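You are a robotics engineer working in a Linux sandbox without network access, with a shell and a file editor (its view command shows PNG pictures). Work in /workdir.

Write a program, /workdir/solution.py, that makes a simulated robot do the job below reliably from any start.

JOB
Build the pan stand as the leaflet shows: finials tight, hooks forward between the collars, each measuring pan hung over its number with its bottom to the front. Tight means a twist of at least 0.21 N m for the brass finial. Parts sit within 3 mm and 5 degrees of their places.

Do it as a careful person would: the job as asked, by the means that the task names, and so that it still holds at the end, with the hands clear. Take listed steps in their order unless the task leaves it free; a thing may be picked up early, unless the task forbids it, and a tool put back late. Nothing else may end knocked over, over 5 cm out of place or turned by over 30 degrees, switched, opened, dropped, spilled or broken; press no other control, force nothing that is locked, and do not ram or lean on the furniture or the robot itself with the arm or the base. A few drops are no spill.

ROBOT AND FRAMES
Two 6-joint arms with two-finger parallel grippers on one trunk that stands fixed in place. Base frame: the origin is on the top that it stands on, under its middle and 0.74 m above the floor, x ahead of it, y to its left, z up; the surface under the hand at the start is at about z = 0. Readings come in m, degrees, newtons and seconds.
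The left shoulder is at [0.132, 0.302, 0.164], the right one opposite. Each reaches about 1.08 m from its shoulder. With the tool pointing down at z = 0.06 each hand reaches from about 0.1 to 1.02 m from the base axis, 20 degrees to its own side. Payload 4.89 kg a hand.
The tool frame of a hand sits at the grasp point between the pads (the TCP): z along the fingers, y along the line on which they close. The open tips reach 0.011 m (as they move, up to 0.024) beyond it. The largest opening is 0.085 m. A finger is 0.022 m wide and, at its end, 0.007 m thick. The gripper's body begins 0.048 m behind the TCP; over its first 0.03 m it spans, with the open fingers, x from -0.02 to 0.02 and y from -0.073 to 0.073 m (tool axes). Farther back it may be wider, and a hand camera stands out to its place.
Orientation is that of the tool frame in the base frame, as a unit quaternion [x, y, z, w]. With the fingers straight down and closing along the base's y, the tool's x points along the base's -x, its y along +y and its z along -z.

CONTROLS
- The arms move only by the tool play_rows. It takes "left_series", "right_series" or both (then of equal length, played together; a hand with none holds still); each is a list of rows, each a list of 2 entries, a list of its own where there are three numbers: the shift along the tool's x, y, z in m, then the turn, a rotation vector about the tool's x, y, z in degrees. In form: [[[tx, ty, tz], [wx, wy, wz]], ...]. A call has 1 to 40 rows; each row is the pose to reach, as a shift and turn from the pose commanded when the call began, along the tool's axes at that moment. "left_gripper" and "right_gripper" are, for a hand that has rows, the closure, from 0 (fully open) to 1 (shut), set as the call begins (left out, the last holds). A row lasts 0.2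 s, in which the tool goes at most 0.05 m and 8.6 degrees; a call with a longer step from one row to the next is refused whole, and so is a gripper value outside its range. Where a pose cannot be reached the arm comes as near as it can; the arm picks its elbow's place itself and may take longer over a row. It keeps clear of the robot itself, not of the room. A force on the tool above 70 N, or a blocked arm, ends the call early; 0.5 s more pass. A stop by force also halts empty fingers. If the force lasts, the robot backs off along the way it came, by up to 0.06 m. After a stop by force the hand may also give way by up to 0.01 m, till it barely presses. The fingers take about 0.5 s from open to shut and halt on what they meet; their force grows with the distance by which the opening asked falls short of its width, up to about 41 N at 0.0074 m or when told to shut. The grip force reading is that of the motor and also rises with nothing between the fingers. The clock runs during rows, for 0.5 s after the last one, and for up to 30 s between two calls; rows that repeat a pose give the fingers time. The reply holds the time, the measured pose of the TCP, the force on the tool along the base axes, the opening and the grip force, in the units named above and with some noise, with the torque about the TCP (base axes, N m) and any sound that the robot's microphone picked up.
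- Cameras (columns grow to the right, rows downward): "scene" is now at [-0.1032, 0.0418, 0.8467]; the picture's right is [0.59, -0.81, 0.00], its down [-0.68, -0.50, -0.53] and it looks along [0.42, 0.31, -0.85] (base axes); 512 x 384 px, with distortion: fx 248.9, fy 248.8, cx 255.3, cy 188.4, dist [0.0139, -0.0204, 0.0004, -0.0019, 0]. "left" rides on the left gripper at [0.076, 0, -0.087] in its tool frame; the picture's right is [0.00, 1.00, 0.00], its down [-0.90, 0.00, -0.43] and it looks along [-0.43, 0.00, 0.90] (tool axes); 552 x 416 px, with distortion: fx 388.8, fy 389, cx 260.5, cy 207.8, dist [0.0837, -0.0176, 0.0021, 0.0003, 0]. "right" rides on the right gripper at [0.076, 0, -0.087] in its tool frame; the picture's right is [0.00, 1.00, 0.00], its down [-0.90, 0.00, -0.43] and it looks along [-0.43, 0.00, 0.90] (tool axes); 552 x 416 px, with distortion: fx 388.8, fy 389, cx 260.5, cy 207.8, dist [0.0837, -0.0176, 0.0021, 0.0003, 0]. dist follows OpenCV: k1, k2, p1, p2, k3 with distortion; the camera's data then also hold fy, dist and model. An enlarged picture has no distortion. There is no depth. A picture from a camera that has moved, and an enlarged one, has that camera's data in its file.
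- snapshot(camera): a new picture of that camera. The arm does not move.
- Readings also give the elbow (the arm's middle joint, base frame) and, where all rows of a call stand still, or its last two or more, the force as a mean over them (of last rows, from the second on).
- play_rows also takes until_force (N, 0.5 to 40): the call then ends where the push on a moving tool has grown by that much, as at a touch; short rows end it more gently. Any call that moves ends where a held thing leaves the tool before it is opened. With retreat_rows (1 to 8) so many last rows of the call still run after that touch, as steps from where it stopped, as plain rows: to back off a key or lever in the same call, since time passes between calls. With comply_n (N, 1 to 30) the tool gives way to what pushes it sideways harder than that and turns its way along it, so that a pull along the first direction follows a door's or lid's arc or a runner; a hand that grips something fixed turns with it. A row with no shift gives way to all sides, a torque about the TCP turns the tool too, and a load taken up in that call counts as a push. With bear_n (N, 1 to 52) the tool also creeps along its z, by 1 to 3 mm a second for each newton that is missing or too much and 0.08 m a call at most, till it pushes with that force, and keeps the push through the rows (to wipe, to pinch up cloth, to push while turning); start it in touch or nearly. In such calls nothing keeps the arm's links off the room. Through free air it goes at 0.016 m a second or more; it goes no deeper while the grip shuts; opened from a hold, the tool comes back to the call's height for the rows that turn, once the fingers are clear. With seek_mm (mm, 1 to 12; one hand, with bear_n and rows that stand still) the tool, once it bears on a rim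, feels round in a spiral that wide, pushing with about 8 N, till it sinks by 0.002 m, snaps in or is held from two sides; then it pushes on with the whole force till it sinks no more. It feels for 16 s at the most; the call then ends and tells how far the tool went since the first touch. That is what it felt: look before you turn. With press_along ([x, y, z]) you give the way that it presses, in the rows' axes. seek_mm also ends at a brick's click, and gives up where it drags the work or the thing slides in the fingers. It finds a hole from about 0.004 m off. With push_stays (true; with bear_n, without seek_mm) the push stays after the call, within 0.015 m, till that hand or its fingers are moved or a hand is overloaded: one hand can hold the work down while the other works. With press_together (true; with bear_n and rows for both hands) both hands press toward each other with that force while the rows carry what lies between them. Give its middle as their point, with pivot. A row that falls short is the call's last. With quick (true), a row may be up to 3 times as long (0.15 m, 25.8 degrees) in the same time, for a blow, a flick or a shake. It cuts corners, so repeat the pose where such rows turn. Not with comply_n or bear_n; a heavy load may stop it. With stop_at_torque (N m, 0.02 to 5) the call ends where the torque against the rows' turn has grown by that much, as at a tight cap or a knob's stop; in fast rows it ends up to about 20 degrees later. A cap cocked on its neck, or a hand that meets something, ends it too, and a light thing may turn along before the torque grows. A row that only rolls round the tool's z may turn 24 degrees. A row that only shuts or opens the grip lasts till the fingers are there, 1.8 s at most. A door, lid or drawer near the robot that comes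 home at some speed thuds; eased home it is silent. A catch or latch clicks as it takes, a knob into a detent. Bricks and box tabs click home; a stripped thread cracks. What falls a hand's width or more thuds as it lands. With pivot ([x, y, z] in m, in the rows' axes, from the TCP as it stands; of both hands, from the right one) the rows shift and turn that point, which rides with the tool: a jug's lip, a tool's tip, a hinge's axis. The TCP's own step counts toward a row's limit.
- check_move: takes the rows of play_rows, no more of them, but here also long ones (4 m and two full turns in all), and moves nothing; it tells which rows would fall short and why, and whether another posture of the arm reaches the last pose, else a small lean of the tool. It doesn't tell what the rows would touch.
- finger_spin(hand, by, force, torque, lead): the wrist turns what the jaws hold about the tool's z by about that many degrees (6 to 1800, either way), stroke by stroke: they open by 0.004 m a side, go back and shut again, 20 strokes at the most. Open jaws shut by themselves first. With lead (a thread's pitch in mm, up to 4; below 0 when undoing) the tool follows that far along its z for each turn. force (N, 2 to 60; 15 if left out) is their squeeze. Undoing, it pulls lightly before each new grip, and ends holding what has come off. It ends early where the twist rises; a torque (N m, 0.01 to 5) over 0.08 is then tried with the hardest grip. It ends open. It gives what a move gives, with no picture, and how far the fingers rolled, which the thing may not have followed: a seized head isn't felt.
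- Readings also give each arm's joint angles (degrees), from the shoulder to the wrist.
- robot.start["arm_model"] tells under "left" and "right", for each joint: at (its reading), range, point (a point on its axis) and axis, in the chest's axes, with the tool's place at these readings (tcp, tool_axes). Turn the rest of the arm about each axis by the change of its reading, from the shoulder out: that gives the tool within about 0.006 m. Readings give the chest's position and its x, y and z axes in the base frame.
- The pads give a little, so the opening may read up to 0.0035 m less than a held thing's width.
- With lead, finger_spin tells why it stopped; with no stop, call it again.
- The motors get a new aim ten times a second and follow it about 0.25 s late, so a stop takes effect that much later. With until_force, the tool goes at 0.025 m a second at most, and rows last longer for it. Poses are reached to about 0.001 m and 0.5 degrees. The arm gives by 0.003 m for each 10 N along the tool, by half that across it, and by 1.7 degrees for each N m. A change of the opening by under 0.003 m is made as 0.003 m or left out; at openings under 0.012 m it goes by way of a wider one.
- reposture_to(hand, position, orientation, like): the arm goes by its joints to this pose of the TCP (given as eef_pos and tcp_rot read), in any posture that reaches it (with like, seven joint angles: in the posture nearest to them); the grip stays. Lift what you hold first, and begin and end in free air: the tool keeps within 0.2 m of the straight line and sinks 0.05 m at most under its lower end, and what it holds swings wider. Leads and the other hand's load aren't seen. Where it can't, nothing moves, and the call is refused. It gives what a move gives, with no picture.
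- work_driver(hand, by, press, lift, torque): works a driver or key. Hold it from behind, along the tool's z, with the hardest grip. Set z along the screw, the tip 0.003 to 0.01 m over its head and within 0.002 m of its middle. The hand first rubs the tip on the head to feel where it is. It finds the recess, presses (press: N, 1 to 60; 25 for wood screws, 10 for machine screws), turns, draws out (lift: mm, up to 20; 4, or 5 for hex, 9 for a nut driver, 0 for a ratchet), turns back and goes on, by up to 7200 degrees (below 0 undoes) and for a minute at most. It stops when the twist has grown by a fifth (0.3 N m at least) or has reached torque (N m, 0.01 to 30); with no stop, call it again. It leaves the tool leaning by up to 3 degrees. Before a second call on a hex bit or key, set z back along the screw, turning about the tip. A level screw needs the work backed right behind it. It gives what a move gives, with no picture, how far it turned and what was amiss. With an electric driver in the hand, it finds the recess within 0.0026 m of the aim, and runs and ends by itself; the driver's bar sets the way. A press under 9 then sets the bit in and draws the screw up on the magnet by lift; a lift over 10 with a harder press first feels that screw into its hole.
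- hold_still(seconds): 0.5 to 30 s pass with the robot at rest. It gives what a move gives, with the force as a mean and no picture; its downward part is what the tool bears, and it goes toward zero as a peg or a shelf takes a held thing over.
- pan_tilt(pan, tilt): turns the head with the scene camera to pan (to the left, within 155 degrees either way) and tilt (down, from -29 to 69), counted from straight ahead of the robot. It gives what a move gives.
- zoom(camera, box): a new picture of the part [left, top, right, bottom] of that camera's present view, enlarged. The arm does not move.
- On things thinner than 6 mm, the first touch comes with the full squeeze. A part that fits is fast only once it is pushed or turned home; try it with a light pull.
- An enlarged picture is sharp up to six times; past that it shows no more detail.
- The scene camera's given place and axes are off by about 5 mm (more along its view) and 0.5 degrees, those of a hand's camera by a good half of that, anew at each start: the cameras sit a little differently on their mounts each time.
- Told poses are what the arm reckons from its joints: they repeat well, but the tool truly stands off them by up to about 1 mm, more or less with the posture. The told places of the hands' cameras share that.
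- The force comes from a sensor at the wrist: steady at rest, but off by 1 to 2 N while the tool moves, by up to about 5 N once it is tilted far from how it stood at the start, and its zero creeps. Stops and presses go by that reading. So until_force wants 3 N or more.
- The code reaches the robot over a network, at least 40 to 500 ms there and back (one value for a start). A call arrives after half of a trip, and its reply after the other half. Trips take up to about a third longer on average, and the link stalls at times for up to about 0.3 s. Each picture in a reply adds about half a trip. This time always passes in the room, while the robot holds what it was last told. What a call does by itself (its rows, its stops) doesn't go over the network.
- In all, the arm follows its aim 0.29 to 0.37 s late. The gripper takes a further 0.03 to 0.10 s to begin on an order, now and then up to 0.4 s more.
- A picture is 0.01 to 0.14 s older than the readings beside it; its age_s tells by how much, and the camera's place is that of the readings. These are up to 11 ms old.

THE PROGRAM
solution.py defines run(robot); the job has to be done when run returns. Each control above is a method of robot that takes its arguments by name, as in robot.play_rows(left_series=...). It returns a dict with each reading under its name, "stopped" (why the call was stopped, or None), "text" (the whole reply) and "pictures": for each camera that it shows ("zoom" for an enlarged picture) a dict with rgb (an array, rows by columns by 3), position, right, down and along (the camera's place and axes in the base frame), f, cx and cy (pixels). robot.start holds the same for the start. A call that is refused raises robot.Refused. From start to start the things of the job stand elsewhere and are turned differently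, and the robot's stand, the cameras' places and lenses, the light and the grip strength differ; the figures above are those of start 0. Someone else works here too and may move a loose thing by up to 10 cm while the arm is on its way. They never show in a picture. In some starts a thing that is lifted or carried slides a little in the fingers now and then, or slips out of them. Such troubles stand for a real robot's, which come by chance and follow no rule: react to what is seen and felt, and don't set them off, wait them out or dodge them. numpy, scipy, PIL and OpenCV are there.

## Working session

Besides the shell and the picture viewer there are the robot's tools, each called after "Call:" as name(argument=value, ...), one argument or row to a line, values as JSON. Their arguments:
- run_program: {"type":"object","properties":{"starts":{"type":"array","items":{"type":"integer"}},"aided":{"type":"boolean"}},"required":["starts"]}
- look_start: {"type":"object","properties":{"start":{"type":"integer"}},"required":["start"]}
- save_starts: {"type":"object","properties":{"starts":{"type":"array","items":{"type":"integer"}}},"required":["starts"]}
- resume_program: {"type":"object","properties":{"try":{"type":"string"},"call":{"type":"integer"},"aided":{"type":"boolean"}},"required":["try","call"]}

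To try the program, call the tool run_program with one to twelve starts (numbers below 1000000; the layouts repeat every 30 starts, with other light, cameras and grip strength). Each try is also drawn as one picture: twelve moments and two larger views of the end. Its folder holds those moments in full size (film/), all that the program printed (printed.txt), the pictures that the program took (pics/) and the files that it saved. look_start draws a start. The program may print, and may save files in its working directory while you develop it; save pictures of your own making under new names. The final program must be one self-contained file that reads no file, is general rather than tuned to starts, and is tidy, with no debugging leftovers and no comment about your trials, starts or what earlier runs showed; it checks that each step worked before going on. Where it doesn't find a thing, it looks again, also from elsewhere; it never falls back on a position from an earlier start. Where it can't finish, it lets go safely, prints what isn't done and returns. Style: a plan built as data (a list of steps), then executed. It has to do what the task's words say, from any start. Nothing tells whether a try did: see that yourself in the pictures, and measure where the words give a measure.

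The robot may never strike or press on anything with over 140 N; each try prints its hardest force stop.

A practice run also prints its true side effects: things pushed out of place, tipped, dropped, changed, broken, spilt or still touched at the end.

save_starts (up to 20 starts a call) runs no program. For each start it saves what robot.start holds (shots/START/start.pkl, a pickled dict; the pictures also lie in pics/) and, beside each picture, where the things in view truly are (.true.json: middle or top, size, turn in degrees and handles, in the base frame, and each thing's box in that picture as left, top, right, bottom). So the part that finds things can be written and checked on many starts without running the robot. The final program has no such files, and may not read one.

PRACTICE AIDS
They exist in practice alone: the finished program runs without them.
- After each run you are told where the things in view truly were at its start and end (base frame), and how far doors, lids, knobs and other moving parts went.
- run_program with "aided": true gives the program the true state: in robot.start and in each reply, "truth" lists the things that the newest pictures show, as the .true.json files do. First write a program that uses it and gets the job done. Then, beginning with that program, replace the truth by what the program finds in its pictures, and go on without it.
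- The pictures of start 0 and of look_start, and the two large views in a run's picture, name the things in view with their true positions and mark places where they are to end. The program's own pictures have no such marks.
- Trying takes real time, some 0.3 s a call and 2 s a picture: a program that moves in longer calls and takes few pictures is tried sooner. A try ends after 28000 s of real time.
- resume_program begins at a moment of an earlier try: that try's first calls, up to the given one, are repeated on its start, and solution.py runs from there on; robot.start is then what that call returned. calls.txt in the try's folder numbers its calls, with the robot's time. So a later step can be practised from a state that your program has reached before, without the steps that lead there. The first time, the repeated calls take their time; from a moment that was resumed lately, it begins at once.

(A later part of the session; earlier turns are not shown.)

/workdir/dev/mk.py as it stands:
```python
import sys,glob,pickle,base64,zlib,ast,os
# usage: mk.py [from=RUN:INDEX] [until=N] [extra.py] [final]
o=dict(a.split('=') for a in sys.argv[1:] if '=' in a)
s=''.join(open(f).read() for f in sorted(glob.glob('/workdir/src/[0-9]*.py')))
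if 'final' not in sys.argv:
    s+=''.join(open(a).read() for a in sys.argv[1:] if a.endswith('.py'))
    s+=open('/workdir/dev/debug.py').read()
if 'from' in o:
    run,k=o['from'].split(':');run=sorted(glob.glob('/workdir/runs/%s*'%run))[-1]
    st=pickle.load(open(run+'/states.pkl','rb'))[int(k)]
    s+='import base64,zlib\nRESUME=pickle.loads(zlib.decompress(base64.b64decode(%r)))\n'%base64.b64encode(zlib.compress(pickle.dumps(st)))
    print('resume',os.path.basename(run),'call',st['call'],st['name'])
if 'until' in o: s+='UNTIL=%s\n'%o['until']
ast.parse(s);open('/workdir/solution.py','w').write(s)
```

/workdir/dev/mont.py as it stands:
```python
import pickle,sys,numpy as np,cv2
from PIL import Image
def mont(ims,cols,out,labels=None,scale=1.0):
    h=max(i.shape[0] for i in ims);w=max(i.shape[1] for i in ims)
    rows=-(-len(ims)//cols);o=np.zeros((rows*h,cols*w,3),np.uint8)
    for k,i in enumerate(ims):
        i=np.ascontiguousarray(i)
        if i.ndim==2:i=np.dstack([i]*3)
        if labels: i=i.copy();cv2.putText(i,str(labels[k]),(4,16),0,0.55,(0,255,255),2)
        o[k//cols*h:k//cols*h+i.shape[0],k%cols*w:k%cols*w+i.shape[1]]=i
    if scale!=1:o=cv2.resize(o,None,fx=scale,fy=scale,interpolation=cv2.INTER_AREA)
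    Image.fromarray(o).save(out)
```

```bash
cd /workdir; cat dev/debug.py dev/dropstat.py dev/rec.sh dev/notes.sh; cd dev; python3 mk.py
```

```text
# ---- dev only
import pickle,time,traceback
np.set_printoptions(precision=4,suppress=True,linewidth=200)
T0=[time.time()];CAP=[2500];READ={};LOG=[];STEP=[''];NCALL=[0];TRUTH={}
_fit,_score,_look=fit,Part.score,Bench.look
def _plain(shape): return [(s.kind,s.pose.p,s.pose.R,s.half,s.drawn) for s in shape]
def look(self,at=None):
    v=_look(self,at);v.n=len(LOG)
    LOG.append(dict(truth=TRUTH.get('now'),step=STEP[0],call=NCALL[0],rgb=cv2.imencode('.png',v.rgb)[1],pose=(v.pose.p,v.pose.R),tool=(v.tool.p,v.tool.R),f=v.f,centre=v.centre,dist=v.dist,opening=self.hand.opening,fits=[],held=self.held and self.held.name,grip=self.grip and (self.grip.p.copy(),self.grip.R),
      parts={n:(p.pose.p,p.pose.R) for n,p in self.parts.items() if p.pose is not None}))
    return v
Bench.look=look
def fit(views,shape,pose,*a,**k):
    out=_fit(views,shape,pose,*a,**k)
    for v in views:
        if hasattr(v,'n') and len(LOG[v.n]['fits'])<12: LOG[v.n]['fits'].append((_plain(shape),(pose.p,pose.R),(out.p,out.R),_plain(v.screens)))
    return out
_refit,_spot=Bench.refit,Bench.spot
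def refit(self,part,views,*a,**k):
    before=part.pose;S=[]
    def sc(s,vs,p): r=_score(s,vs,p);S.append((r,p));return r
    Part.score=sc;ok=_refit(self,part,views,*a,**k);Part.score=_score
    print('   refit',part.name,[v.n for v in views],'%.2f'%S[0][0],'' if ok else 'FAILED',before.inv()@S[0][1]);return ok
def spot(self,part,views,*a,**k):
    S=[]
    def sc(s,vs,p): r=_score(s,vs,p);S.append(r);return r
    Part.score=sc;ok=_spot(self,part,views,*a,**k);Part.score=_score
    print('   spot',part.name,[v.n for v in views],np.round(sorted(S)[::-1][:3],2),part.pose if ok else 'FAILED');return ok
Bench.refit,Bench.spot=refit,spot
def true_of(part,entries,point=None):
    key={'hook':'saddle','fini':'finial','post':'post','rail':'brass rail'}.get(part.name[:4],'measuring')
    T={tuple(t['centre']):t for e in entries for t in e['truth'] or [] if key in t['name'] and (t['centre'][2]<0.1 or key=='post') and (point is None or np.linalg.norm(t['centre']-point)<0.1)}
    return ' '.join('TRUE(%.0f %.0f %.0f t%s)'%(*np.array(c)*1000,t['tilt']) for c,t in T.items())
_changes=Finder.changes
def changes(self,part):
    n=len(LOG);r=_changes(self,part);print('   changes',n,true_of(part,LOG[n:]));return r
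Finder.changes=changes
_gone=Handler.gone
def gone(self,part):
    r=_gone(self,part)
    if r: print('   GONE',part.name,len(LOG)-1)
    return r
Handler.gone=gone
_study=Finder.study
def study(self,part,point):
    n=len(LOG);t=time.time();s,p=_study(self,part,point)
    for e in LOG[n:] if p else (): e['fits']=[(_plain(part.shape),(p.p,p.R),(p.p,p.R),[])];e['study']=(part.name,point)
    print('   study',part.name,np.round(point*1000),list(range(n,len(LOG))),'%.2f'%s,p,'up',p and np.round(p.R[2],2),'mid',p and np.round(p@part.middle*1000),true_of(part,LOG[n:],point));return s,p
Finder.study=study
_inspect=Handler.inspect
def inspect(self,*a,**k):
    before=self.grip;S=[]
    def sc(s,vs,p): r=_score(s,vs,p);S.append(r);return r
    Part.score=sc
    try: return _inspect(self,*a,**k)
    finally:
        Part.score=_score;print('   inspect',len(LOG)-1,np.round(S,2),self.grip and before.inv()@self.grip)
Handler.inspect=inspect
class Spy:
    def __init__(s,r): s.r=r;s.start=r.start;s.Refused=r.Refused;s.clock=0
    def __getattr__(s,n):
        def call(**k):
            if time.time()-T0[0]>CAP[0]: print('   TIME CAP');raise SystemExit
            NCALL[0]+=1;r=getattr(s.r,n)(**k);s.clock=r.get('clock',s.clock);TRUTH['now']=r.get('truth') or [];READ.update({k:v for k,v in r.items() if k.startswith(('left_','right_'))})
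            t=r['text'].split('clock')[0].strip() if n not in('snapshot','zoom') else ''
            if r.get('stopped') or n in('finger_spin',) or 'seek_mm' in k or any(w in r['text'] for w in('leant','out of reach','sound','heard','click','thud')): print('   #%d %s'%(NCALL[0],n),'|',brief(r['text']))
            return r
        return call
def brief(t):
    return ' '.join(l for l in t.split('\n') if not l.startswith(('left_','right_','chest','head','clock','left joints','right joints')))[:500].replace('the force on the tool changed by as much as was asked; the commanded pose now lies on the row\'s line, as far along as the tool got','touch')
PARKED={'right_eef_pos':[0.48,-0.45,0.33],'right_tcp_rot':[0,1,0,0],'right_joint angles':[-22.6,-12.6,0,103.6,91,90,-22.6],'right_opening':0.0853,'right_wrist_force':[0,0,0],'right_torque':[0,0,0]}
_run=run;_execute=globals().get('execute')
def run(robot):
    t0=time.time();spy=Spy(robot)
    if RESUME: spy.start={'left_torque':[0,0,0],**PARKED,**RESUME['start'],**RESUME['reply'],'pictures':{'left':RESUME['lens']}}
    START[0]=spy.start;READ.update({k:v for k,v in spy.start.items() if k.startswith(('left_','right_'))})
    import sys,io
    out=sys.stdout;sys.stdout=buf=io.StringIO()
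    try: _run(spy)
    except Exception: print(traceback.format_exc())
    sys.stdout=out;open('notes.txt','w').write(buf.getvalue());print(STEP[0],'|',buf.getvalue().strip().split('\n')[-1][:200])
    print('END clock %.0f real %.0f calls %d pics %d'%(spy.clock,time.time()-t0,NCALL[0],len(LOG)))
    pickle.dump(LOG,open('log.pkl','wb'))
def _state(b):
    P=lambda p:None if p is None else (p.p,p.R)
    d={k:P(v) for k,v in vars(b).items() if isinstance(v,Pose)}
    other={k:v for k,v in vars(b).items() if isinstance(v,(int,float,str,bool,np.floating))}
    return dict(poses=d,other=other,parts={n:P(p.pose) for n,p in b.parts.items()},bases={n:p.base and p.base.name for n,p in b.parts.items()},origins={n:P(p.origin) for n,p in b.parts.items()},before=[LOG[v.n] for v in b.before] if KEEP[0] else [],fixtures=_plain(b.fixtures),aim=P(b.hand.aim),held=b.held and b.held.name,
      start={k:v for k,v in START[0].items() if k in('arm_model','chest position')},lens={k:(np.zeros((416,552,3),np.uint8) if k=='rgb' else v) for k,v in START[0]['pictures']['left'].items()},
      reply=dict(READ),call=NCALL[0])
_forget=Handler.forget;STOP=[False];KEEP=[False]
def forget(b):
    print('   SLIP',b.held.name,'hand',b.hand.pose,'part',b.hand.pose@b.grip,'from',b.held.origin)
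    _forget(b);KEEP[0]=True;STATES[100+len([k for k in STATES if k>99])]=dict(_state(b),index=INDEX[0],name='slip');KEEP[0]=False;pickle.dump(STATES,open('states.pkl','wb'))
    if STOP[0]: raise SystemExit
Handler.forget=forget;INDEX=[0]
START=[None];RESUME=None;UNTIL=None;STATES={}
def execute(b,plan):
    first=0
    if RESUME:
        first=RESUME['index'];NCALL[0]=RESUME['call']
        for k,v in RESUME['poses'].items(): setattr(b,k,Pose(*v))
        for k,v in RESUME['other'].items(): setattr(b,k,v)
        for k,v in RESUME['parts'].items(): b.parts[k].pose=v and Pose(*v)
        for k,v in RESUME['bases'].items():
            if v: b.parts[k].rest(b.parts[v],b.parts[v].pose.inv()@b.parts[k].pose)
        for k,v in RESUME.get('origins',{}).items(): b.parts[k].origin=v and Pose(*v)
        for e in RESUME.get('before',[]):
            R=e['pose'][1];v=View(dict(rgb=cv2.imdecode(e['rgb'],1),position=e['pose'][0],right=R[:,0],down=R[:,1],along=R[:,2],f=e['f'][0],fy=e['f'][1],cx=e['centre'][0],cy=e['centre'][1],dist=e['dist']));v.tool=Pose(*e['tool']);v.n=len(LOG);LOG.append(e);b.before.append(v)
        b.fixtures=[Solid(k,Pose(p,R),h,d) for k,p,R,h,d in RESUME['fixtures']];b.hand.aim=Pose(*RESUME['aim']);b.idle=b.other.solids()
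        if RESUME['held']: b.hold(b.parts[RESUME['held']],b.grip)
    def wrapped(index,name,step):
        def f(*args):
            if index not in STATES: STATES[index]=dict(_state(b),index=index,name=name);pickle.dump(STATES,open('states.pkl','wb'))
            if UNTIL is not None and index>=UNTIL: raise SystemExit
            INDEX[0]=index;STEP[0]=name;print('== %d %s #%d t=%.0f'%(index,name,NCALL[0],b.robot.clock))
            step(*args)
            if 'site' in name: print('   foot',b.foot.pose,'site',b.site,'wall',b.wall,'mount',CAMERA.inv()@b.mount)
        return f
    plan=[(name,need,wrapped(k,name,step),*args) for k,(name,need,step,*args) in enumerate(plan)][first:]
    try:
        if _execute: _execute(b,plan)
        else:
            for name,step,*args in plan: step(*args)
        STATES[first+len(plan)]=dict(_state(b),index=first+len(plan),name='end');pickle.dump(STATES,open('states.pkl','wb'))
    except SystemExit: pass

# dev only: lets parts fall on their way, to practise the recovery
import pickle
_play0=Hand.play;ARM=[None];DICE=[None];FALLEN=set();SHARE={'post':0.17,'rail':0.2,'fini':0.3,'hook':0.2,'ml p':0.3}
def play(self,poses,opening=None,**o):
    if ARM[0] is not None and self.load is not None and len(poses)>8 and not o:
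        if ARM[0]<len(poses)-2:
            k=int(ARM[0])+1;ARM[0]=None;rest=(poses[k:]+[poses[-1]]*8)[:8]
            _play0(self,poses[:k]);_play0(self,rest[:2],opening=min(self.opening+0.008,FULL_OPENING));_play0(self,rest[2:5],opening=0)
        else: ARM[0]=max(ARM[0]-len(poses),0)
    return _play0(self,poses,opening,**o)
Hand.play=play
_take0=Handler.take
def take(b,part,*a,**k):
    _take0(b,part,*a,**k);ARM[0]=None
    if DICE[0] is None: DICE[0]=np.random.default_rng(int(abs(b.hand.pose.p[0])*1e6))
    if STEP[0] not in FALLEN:
        FALLEN.add(STEP[0])
        if DICE[0].uniform()<next(v for k,v in SHARE.items() if k in part.name): ARM[0]=DICE[0].uniform(0,65)
Handler.take=take
#!/bin/bash
# rec.sh RUNPREFIX : the lines that tell about troubles and recovery
for d in $(ls -d /workdir/runs/$1*); do echo "--- $(basename $d)"; grep -v '^== \|^   refit.*[0-9]  \[\|^   spot\|^   short\|^   inspect\|^   seen\|^   width\|^   spun\|^   peck\|^   foot\|^   rail\|finger_spin\|: touch$\|has slipped\|heard: \|left the tool' $d/notes.txt | python3 -c "
import sys,re
out=[]
for l in sys.stdin:
    l=l.rstrip()
    m=re.match(r'   change \[ *(\S+) +(\S+) .*\] (\S+)',l)
    if m:
        s=' (%.0f %.0f)%s'%(float(m[1])*1000,float(m[2])*1000,m[3]) if float(m[3])>5 else ''
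        if out and out[-1].startswith('  ch'): out[-1]+=s
        else: out.append('  ch'+s)
        continue
    if l.startswith('   changes'): out[-1]+=' |'+l[10:${2:-90}];continue
    l=re.sub(r'(SLIP .*) hand .* part (\[.*?\]) mm .* from.*',r'\1 at \2',l)
    l=re.sub(r'(study .*?) \[(.*?)\] \[(\d+).*?\] (\S+) .* up (\[.*?\]) mid',r'\1 [\2] v\3 \4 up\5',l)
    l=re.sub(r'(move .*?) \[.* tool (\[.*?\]) mm (\[.*?\]) deg to (\[.*?\]) mm (\[.*?\]) deg tool .*',r'\1 \2\3 to \4\5',l)
    l=re.sub(r'(-?\d+)\.\d*(?=[ \]])',lambda m:m[0] if m[1] in('0','-0','1','-1') else m[1],l)
    out.append(re.sub(r' +',' ',l)[:170])
print('\n'.join(out))"; done
#!/bin/bash
# notes.sh RUNPREFIX [from pattern]
for d in $(ls -d /workdir/runs/$1*); do echo "--- $(basename $d)"; sed -n "/${2:-==}/,\$p" $d/notes.txt | grep -v '^  File\|^    [a-z~^][a-z~^_.]*[(. ~^]\|^       \|^Traceback' | cut -c1-${3:-220}; done
```

```bash
cd /workdir; ls runs/041_start178; cat runs/041_start178/printed.txt | head -70 | cut -c1-200; grep -n "refit foot\|refit rail\|refit post\|peck\|== \|foot" runs/041_start178/notes.txt | cut -c1-200 | head -90
```

```text
calls.txt
film
film.png
log.pkl
notes.txt
pics
printed.txt
solution.py
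states.pkl
solution.py:1451: UserWarning: Gimbal lock detected. Setting third angle to zero since it is not possible to uniquely determine all angles.
  hint = self.move(part, *plan) if plan else self.fetch(part)
80 ml pan | The pan stand is built.
END clock 2580 real 2094 calls 922 pics 288
1:== 0 clearing the way #0 t=0
2:== 1 finding the wall #1 t=6
3:== 2 finding the parts #4 t=13
7:   spot foot [0, 1, 2, 3] [0.75 0.46 0.4 ] [310.3 420.2   0. ] mm [-16.29   0.     0.  ] deg
15:== 3 calibrating the camera #12 t=30
18:   refit rail board [0, 1, 2, 3] 0.85  [-4.1  3.6  0. ] mm [-0.09  0.    0.  ] deg
19:   refit rail [0, 1, 2, 3] 0.65  [-3.9  3.6 -0.9] mm [-0.07 -1.32  0.39] deg
26:== 4 choosing a site #24 t=78
27:   foot [306.6 423.8   0. ] mm [-16.3   0.    0. ] deg site [359.1 393.8   0. ] mm [-2.3  0.   0. ] deg wall -0.22799999999999981 mount [ 2.5 -2.2  0.4] mm [0.2  0.28 0.11] deg
28:== 5 clearing the site #24 t=78
29:   foot [306.6 423.8   0. ] mm [-16.3   0.    0. ] deg site [359.1 393.8   0. ] mm [-2.3  0.   0. ] deg wall -0.22799999999999981 mount [ 2.5 -2.2  0.4] mm [0.2  0.28 0.11] deg
30:== 6 foot #24 t=78
31:   refit foot [10] 0.82  [ 0.8 -0.2  0. ] mm [-0.12  0.    0.  ] deg
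32:   refit foot [11] 0.76  [0.1 0.1 0. ] mm [0.02 0.   0.  ] deg
33:   refit foot [10, 11] 0.79  [-0.1 -0.   0. ] mm [0.02 0.   0.  ] deg
34:   refit foot [12] 0.85  [-3.6  0.3  0. ] mm [-0.03  0.    0.  ] deg
35:   refit foot [13] 0.79  [ 1.1 -0.7  0. ] mm [0.25 0.   0.  ] deg
36:   refit foot [14] 0.73  [0.1 0.1 0. ] mm [-0.04  0.    0.  ] deg
37:   refit foot [13, 14] 0.76  [-0. -0.  0.] mm [0.02 0.   0.  ] deg
38:   refit foot [15] 0.85  [-0.1  0.2  0. ] mm [0.19 0.   0.  ] deg
39:   refit foot [16] 0.82  [ 0.8 -0.3  0. ] mm [0.03 0.   0.  ] deg
40:   refit foot [17] 0.73  [ 0.2 -0.2  0. ] mm [-0.09  0.    0.  ] deg
41:   refit foot [16, 17] 0.77  [-0.2  0.1  0. ] mm [0.07 0.   0.  ] deg
42:   refit foot [18] 0.86  [-0.9 -0.3  0. ] mm [-0.2  0.   0. ] deg
43:== 7 looking round #61 t=153
44:== 8 post 1 #74 t=175
45:   refit post 1 [25] 0.80  [ 4.1 -0.3  0. ] mm [-0.04 -0.78 -0.02] deg
46:   refit post 1 [26] 0.69  [-2.6  0.1  0. ] mm [-0.61  0.67 -0.05] deg
47:   refit post 1 [25, 26] 0.69  [-0.1  0.3  0. ] mm [2.53 0.02 0.09] deg
50:   refit post 1 [31] 0.76  [0.6 0.1 0. ] mm [ 2.18 -0.1   0.09] deg
51:== 9 foot #95 t=216
52:== 10 looking round #95 t=216
53:== 11 post 2 #111 t=243
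54:   refit post 2 [38] 0.88  [3.9 0.1 0. ] mm [ 0.07 -0.82  0.06] deg
55:   refit post 2 [39] 0.68  [-2.7 -0.2  0. ] mm [ 0.7   0.74 -0.02] deg
56:   refit post 2 [38, 39] 0.71  [-0.1  0.3  0. ] mm [2.56 0.02 0.07] deg
59:   refit post 2 [44] 0.84  [5.2 0.5 0. ] mm [-0.32 -1.3   0.28] deg
60:== 12 looking round #133 t=291
61:== 13 rail #147 t=313
62:   refit post 1 [51, 52] 0.82  [-0.2  0.   0. ] mm [0.43 0.49 0.02] deg
63:   refit post 2 [53, 54] 0.84  [-0.1  0.   0. ] mm [ 0.02  0.08 -0.02] deg
65:   refit rail [61] 0.77  [-0.2  0.3  0.3] mm [-0.02 -0.01  0.08] deg
66:   refit rail [62] 0.76  [ 0.2 -0.1  0.2] mm [-0.03 -0.02 -0.04] deg
67:   refit rail [61, 62] 0.75  [-0.1  0.  -0.1] mm [-0.01 -0.    0.01] deg
72:== 13 rail #170 t=351
73:   refit post 1 [63, 64] 0.82  [-0.2  0.   0. ] mm [ 0.41  0.46 -0.01] deg
74:   refit post 2 [65, 66] 0.87  [-0.1  0.   0. ] mm [0.15 0.05 0.07] deg
75:   refit foot [67, 68, 69, 70, 71, 72] 0.65  [0.6 0.1 0. ] mm [0.18 0.   0.  ] deg
78:   refit rail board [67, 68, 69, 70, 71, 72] 0.84  [0.2 0.2 0.2] mm [0.01 0.05 0.09] deg
95:   refit rail [89] 0.57  [-0.3 -0.7  0.1] mm [ 0.04 -0.   -0.01] deg
96:   refit rail [90] 0.59  [-0.  -0.1  0.3] mm [ 0.05 -0.01  0.16] deg
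97:   refit rail [89, 90] 0.56  [-0.2 -0.  -0.2] mm [ 0.12 -0.01 -0.11] deg
100:   peck [0. 0. 0.] 0.02 22.0 [-0.9  0.3 -3.4]
102:   peck [-1.2  0.   0. ] 0.02 22.0 [-0.9  0.6 -3.9]
104:   peck [1.2 0.  0. ] 0.65 11.2 [-0.4  1.  -2.8]
106:   peck [-0.6     1.0392  0.    ] 0.0 11.1 [-0.1  0.1 -3.1]
108:   peck [-0.6    -1.0392  0.    ] 0.0 10.9 [-0.8  1.2 -2.9]
110:   peck [0.6    1.0392 0.    ] 0.0 11.1 [-1.   0.8 -2.8]
112:   peck [ 0.6    -1.0392  0.    ] 0.0 10.8 [-0.5  0.6 -3.2]
114:   peck [-1.8     1.0392  0.    ] 0.0 11.2 [-1.   0.7 -2.9]
116:   peck [-1.8    -1.0392  0.    ] 0.0 10.9 [-0.4  0.4 -2.4]
118:   peck [1.8    1.0392 0.    ] 0.0 11.1 [-1.2  0.6 -3. ]
120:   peck [ 1.8    -1.0392  0.    ] 0.0 10.7 [-1.1  0.6 -3.4]
122:   peck [0.     2.0784 0.    ] 0.0 11.0 [-0.5  0.3 -3.3]
124:   peck [ 0.     -2.0784  0.    ] 0.0 11.0 [-0.6  0.9 -3.1]
126:   peck [-2.4  0.   0. ] 0.0 11.0 [-0.4  0.6 -2.7]
128:   peck [2.4 0.  0. ] 0.0 11.0 [-0.6  0.6 -3.2]
130:   peck [-1.2     2.0784  0.    ] 0.0 11.3 [-1.3  0.2 -2.7]
132:   peck [-1.2    -2.0784  0.    ] 0.0 10.9 [-0.5  0.5 -3.2]
134:   peck [1.2    2.0784 0.    ] 0.0 11.0 [-0.8  0.4 -3.1]
136:   peck [ 1.2    -2.0784  0.    ] 0.0 10.8 [-0.8  0.5 -3. ]
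138:   peck [-3.      1.0392  0.    ] 0.0 11.0 [-0.6  1.4 -3.5]
140:   peck [-3.     -1.0392  0.    ] 0.0 10.9 [-0.6  0.9 -2.6]
142:   peck [3.     1.0392 0.    ] 0.0 -0.5 [-1.4  0.5 -2.5]
144:   refit rail [93] 0.63  [ 4.  -0.5  0. ] mm [-0.37  0.    0.  ] deg
145:== 14 looking round #318 t=646
146:== 15 finial 1 #335 t=676
147:   refit post 1 [100, 101] 0.64  [-0.2  0.   0. ] mm [-0.35  0.81 -0.08] deg
161:== 16 finial 2 #363 t=881
162:   refit post 2 [109, 110] 0.85  [-0.4  0.   0. ] mm [-0.05  0.06  0.02] deg
176:== 17 looking round #391 t=1101
177:== 18 hook 1 #404 t=1123
182:   refit rail [126, 127, 128, 129] 0.65  [ 2.6 -1.5  0. ] mm [-1.68  0.    0.  ] deg
185:   refit rail [130] 0.70  [ 0.4 -0.1  0. ] mm [0.02 0.   0.  ] deg
187:== 19 hook 2 #427 t=1164
192:   refit rail [134, 135, 136, 137] 0.68  [-0.2  0.6  0. ] mm [0.02 0.   0.  ] deg
195:   refit rail [138] 0.66  [-0.  -0.5  0. ] mm [-0.02  0.    0.  ] deg
197:== 20 hook 3 #450 t=1208
202:   refit rail [142, 143, 144, 145] 0.67  [-0.   0.3  0. ] mm [0.06 0.   0.  ] deg
205:   refit rail [146] 0.62  [-0.1 -0.4  0. ] mm [-0.04  0.    0.  ] deg
```

```bash
cd /workdir/dev; cat lib.py | head -60; cat show.py; sed -n 67,100p ../runs/041_start178/notes.txt | cut -c1-220;  sed -n 144,182p ../runs/041_start178/notes.txt | cut -c1-220
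```

```text
import sys,pickle,glob,time,os
sys.path.insert(0,'/workdir/dev')
from mont import mont
for f in sorted(glob.glob('/workdir/src/[0-9]*.py')): exec(compile(open(f).read(),f,'exec'))
np.set_printoptions(precision=3,suppress=True,linewidth=200)
def pic(r): return list(r['pictures'].values())[0]
def overlay(view,items,scale=1,crop=None):
    im=cv2.resize(view.rgb,None,fx=scale,fy=scale,interpolation=cv2.INTER_CUBIC).copy()
    allp=[]
    for shape,pose in items:
        pts,px,n,_=view.edges(shape,pose)
        if not len(px): continue
        w=agreement(view,shape,pose)[:,1]**2
        allp.append(px)
        for p,ww in zip(px,w):
            q=np.round((p+0.5)*scale-0.5).astype(int)
            cv2.rectangle(im,tuple(q-(scale>1)*0),tuple(q+1),(0,255,255) if ww>0.15 else (255,0,255),-1)
    if crop and allp:
        c=(np.vstack(allp).min(0)+np.vstack(allp).max(0))/2*scale
        w,h=crop; x=int(np.clip(c[0]-w/2,0,max(im.shape[1]-w,0)));y=int(np.clip(c[1]-h/2,0,max(im.shape[0]-h,0)))
        im=im[y:y+h,x:x+w]
    return im
def matches(view, shape, pose, blur):
    rows, pixels, normals,_ = view.edges(shape, pose)
    if not len(rows):
        return rows, pixels, normals, np.zeros(0)
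    offsets, clear = view.steps(pixels, normals, 2.5 * blur)
    weight = clear ** 2 * np.exp(-0.5 * (offsets / blur) ** 2)
    best = np.arange(len(rows)), weight.argmax(1)
    return rows, pixels + offsets[best][:, None] * normals, normals, weight[best]
def dimfit(groups,par,free,blurs=(5,3,2,1.5,1,1,1),prior=3.0):
    """groups: list of (views, maker(par)->(shape,pose)); par: dict; free: names. Fits by re-matching edges."""
    par=dict(par);p0=dict(par)
    for blur in blurs:
        rows=[];res=[];W=[]
        for views,maker in groups:
            shape,pose=maker(par)
            for v in views:
                eye=pose.inv()@v.pose.p
                def allpts(shape,pose,like=None):
                    eye=pose.inv()@v.pose.p
                    r=[s.edges(eye,step) for s in shape if s.drawn]
                    return r
                pts,tgt,nrm,w=matches(v,shape,pose,blur);pts=pts[:,:3]
                if not len(pts): continue
                # attach each point to its solid, in normalised solid coordinates
                step=4*min(np.linalg.norm(s.pose.p-eye) for s in shape)/v.f[0]
                own=np.zeros(len(pts),int);bd=np.full(len(pts),9.)
                for k,s in enumerate(shape):
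                    if not s.drawn: continue
                    e=s.edges(eye,step)[:,:3]
                    if not len(e): continue
                    d=np.linalg.norm(pts[:,None]-e[None],axis=2).min(1);own[d<bd]=k;bd=np.minimum(bd,d)
                loc=np.array([(shape[k].pose.inv()@p)/np.maximum(shape[k].half,1e-9) for k,p in zip(own,pts)])
                def miss(pp):
                    sh,po=maker(pp);P=np.zeros_like(pts)
                    for k in set(own): P[own==k]=sh[k].pose@(loc[own==k]*sh[k].half)
                    return ((v.project(po@P)-tgt)*nrm).sum(1)
                m=miss(par);J=np.stack([(miss({**par,n:par[n]+0.01})-m)/0.01 for n in free],1)
                rows.append(J);res.append(m);W.append(w)
from lib import *
# usage: show.py start n n n...  (r suffix: raw; f: film frame)
L=load(rundir(sys.argv[1]));ims=[];lab=[]
for a in sys.argv[2:]:
    n=int(a.rstrip('r'));e=L[n];v=logview(e);im=v.rgb
    if not a.endswith('r'):
        for sh,p0,p1,scr in e['fits'][-2:]:
            v.screens=unplain(scr);v.rgb=im;im=overlay(v,[(unplain(sh),Pose(*p1))])
    ims.append(im);lab.append('%s %s'%(a,e['step']))
mont(ims,min(3,len(ims)),'/workdir/pics/a.png',lab)
   refit rail [61, 62] 0.75  [-0.1  0.  -0.1] mm [-0.01 -0.    0.01] deg
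   #167 play_rows | stopped in row 8 (left hand): touch
   #169 play_rows | stopped in row 8 (left hand): the held thing left the tool; the commanded pose is now the measured one
rail: what was held has slipped out of the fingers
   SLIP rail hand [530.2 472.7  73.2] mm [ -87.01  -35.19 -179.5 ] deg part [530.3 472.6  53.2] mm [ 158.38  -89.55 -155.1 ] deg from [530.4 471.4   8.1] mm [ 176.61  -89.52 -173.55] deg
== 13 rail #170 t=351
   refit post 1 [63, 64] 0.82  [-0.2  0.   0. ] mm [ 0.41  0.46 -0.01] deg
   refit post 2 [65, 66] 0.87  [-0.1  0.   0. ] mm [0.15 0.05 0.07] deg
   refit foot [67, 68, 69, 70, 71, 72] 0.65  [0.6 0.1 0. ] mm [0.18 0.   0.  ] deg
   refit hook board [67, 68, 69, 70, 71, 72] 0.65  [ 0.3  0.1 -0.1] mm [-0.14  0.16 -0.04] deg
   refit pan board [67, 68, 69, 70, 71, 72] 0.87  [ 0.6 -0.1  0.5] mm [-0.04 -0.04  0.02] deg
   refit rail board [67, 68, 69, 70, 71, 72] 0.84  [0.2 0.2 0.2] mm [0.01 0.05 0.09] deg
   refit finial 1 [67, 68, 69, 70, 71, 72] 0.89  [ 0.4 -0.1  0. ] mm [0. 0. 0.] deg
   refit finial 2 [67, 68, 69, 70, 71, 72] 0.90  [ 0.1 -0.2  0. ] mm [0. 0. 0.] deg
   refit 25 ml pan [67, 68, 69, 70, 71, 72] 0.67  [-0.8  0.1  0. ] mm [-0.55  0.    0.  ] deg
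   refit 40 ml pan [67, 68, 69, 70, 71, 72] 0.72  [-0.4  0.1  0. ] mm [-0.06  0.    0.  ] deg
   refit 60 ml pan [67, 68, 69, 70, 71, 72] 0.68  [-0.4  0.2  0. ] mm [-0.26  0.    0.  ] deg
   refit 80 ml pan [67, 68, 69, 70, 71, 72] 0.67  [0.  0.1 0. ] mm [-0.14  0.    0.  ] deg
   change [0.5149 0.3716 0.02  ] 12.6
   change [0.4901 0.6431 0.02  ] 2.6
   change [0.1952 0.4906 0.02  ] 1.3
   change [0.348  0.0938 0.02  ] 1.9
   changes 67 
   study rail [515. 372.  20.] [73, 74, 75] 0.70 [530.4 470.2   8.1] mm [ 2.84 -1.56 -0.05] deg up [ 0.03 -0.    1.  ] mid [530. 470.   8.] 
   move left rail [530.4 470.2   8.1] mm [-179.03  -88.44 -178.13] deg tool [533.3 401.6  26.6] mm [ -86.85   11.   -178.41] deg to [470.3 419.8  25. ] mm [ -0.11 -90.     0.  ] deg tool [470.2 351.2  43.4] mm [ -90.11  
   #223 play_rows | stopped in row 8 (left hand): touch
   short 0.0001421138706566953 [-0.8  0.4 -2.6]
   rail 0.65 [470.4 419.5  24.1] mm [ 0.17 -0.2   0.14] deg [0.047209785697472126, 0.6656235458301633]
   refit rail [89] 0.57  [-0.3 -0.7  0.1] mm [ 0.04 -0.   -0.01] deg
   refit rail [90] 0.59  [-0.  -0.1  0.3] mm [ 0.05 -0.01  0.16] deg
   refit rail [89, 90] 0.56  [-0.2 -0.  -0.2] mm [ 0.12 -0.01 -0.11] deg
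   inspect 92 [0.71 0.18 0.09 0.71] [-0.9 -0.7 -0. ] mm [2.08 0.03 0.03] deg
   #248 play_rows | stopped in row 6 (left hand): touch
   peck [0. 0. 0.] 0.02 22.0 [-0.9  0.3 -3.4]
   refit rail [93] 0.63  [ 4.  -0.5  0. ] mm [-0.37  0.    0.  ] deg
== 14 looking round #318 t=646
== 15 finial 1 #335 t=676
   refit post 1 [100, 101] 0.64  [-0.2  0.   0. ] mm [-0.35  0.81 -0.08] deg
   refit finial 1 [102] 0.75  [ 0.5 -0.1  0. ] mm [0. 0. 0.] deg
   refit finial 1 [103] 0.65  [ 0.1 -0.2  0. ] mm [0. 0. 0.] deg
   refit finial 1 [102, 103] 0.69  [-0.1  0.1  0. ] mm [0. 0. 0.] deg
   inspect 107 [0.67 0.68 0.67 0.67] [ 0.2  0.1 -0.1] mm [0.   0.2  0.03] deg
   #355 play_rows | stopped in row 4 (left hand): touch
   short 0.0014890612563187577 [-0.8  0.8 -0.3]
   #356 finger_spin | fingers rolled: 1060.0 strokes: 7
   spun [0.0025 0.0006 0.0027] [-0.4  1.2 -0.6]
   #358 finger_spin | fingers rolled: 900.0 strokes: 6
   spun [0.0009 0.     0.0008] [-0.8  1.1 -0.7]
   #360 finger_spin | fingers rolled: 248.0 strokes: 4 stopped: the twist at the wrist rose to the torque asked for
   spun [ 0.0007 -0.0004  0.0002] [-0.7  0.9 -0.5]
   refit finial 1 [108] 0.72  [-1.1 -0.9 -1.2] mm [0. 0. 0.] deg
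== 16 finial 2 #363 t=881
   refit post 2 [109, 110] 0.85  [-0.4  0.   0. ] mm [-0.05  0.06  0.02] deg
   refit finial 2 [111] 0.73  [ 0.4 -0.1  0. ] mm [0. 0. 0.] deg
   refit finial 2 [112] 0.65  [ 0.  -0.1  0. ] mm [0. 0. 0.] deg
   refit finial 2 [111, 112] 0.69  [0. 0. 0.] mm [0. 0. 0.] deg
   inspect 116 [0.64 0.64 0.64 0.64] [-0.1 -0.1 -0.4] mm [0.   0.13 0.  ] deg
   #383 play_rows | stopped in row 5 (left hand): touch
   short 0.0011963639870311016 [-0.3  2.2  0. ]
   #384 finger_spin | fingers rolled: 1000.0 strokes: 7
   spun [ 0.0005 -0.0007  0.0038] [ 0.   1.5 -1.4]
   #386 finger_spin | fingers rolled: 900.0 strokes: 6
   spun [ 0.0009 -0.0001  0.0003] [ 0.3  0.7 -0.3]
   #388 finger_spin | fingers rolled: 310.0 strokes: 5 stopped: the twist at the wrist rose to the torque asked for
   spun [-0.0001 -0.0004 -0.0021] [-0.4  1.7 -0.5]
   refit finial 2 [117] 0.67  [ 0.2 -0.  -0.8] mm [0. 0. 0.] deg
== 17 looking round #391 t=1101
== 18 hook 1 #404 t=1123
   refit hook 4 [124] 0.53  [ 0.3 -0.1  0. ] mm [ 0.13 -0.01 -0.  ] deg
   refit hook 4 [125] 0.50  [-0.  -1.2 -0. ] mm [ 0.95 -0.01  0.09] deg
   refit hook 4 [124, 125] 0.54  [ 0.1  0.  -0. ] mm [0.46 0.08 0.19] deg
   inspect 129 [] [0. 0. 0.] mm [0. 0. 0.] deg
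   refit rail [126, 127, 128, 129] 0.65  [ 2.6 -1.5  0. ] mm [-1.68  0.    0.  ] deg
```

View /workdir/runs/041_start178/film.png

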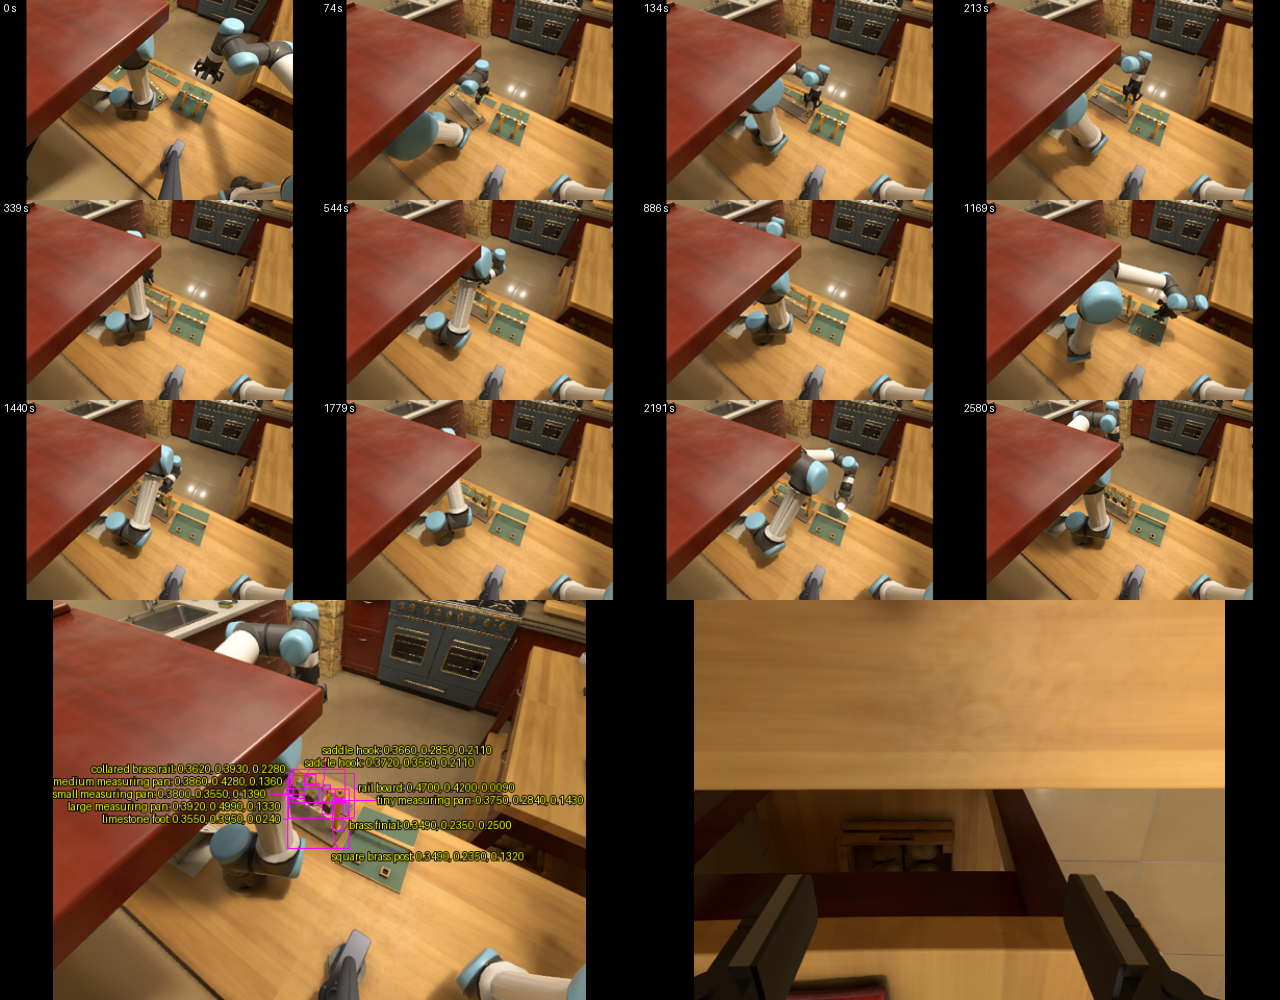

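```bash
cd /workdir/dev; python3 show.py 041_start178 91r 92 93 109r 110r 117r
```

```text
(no output)
```

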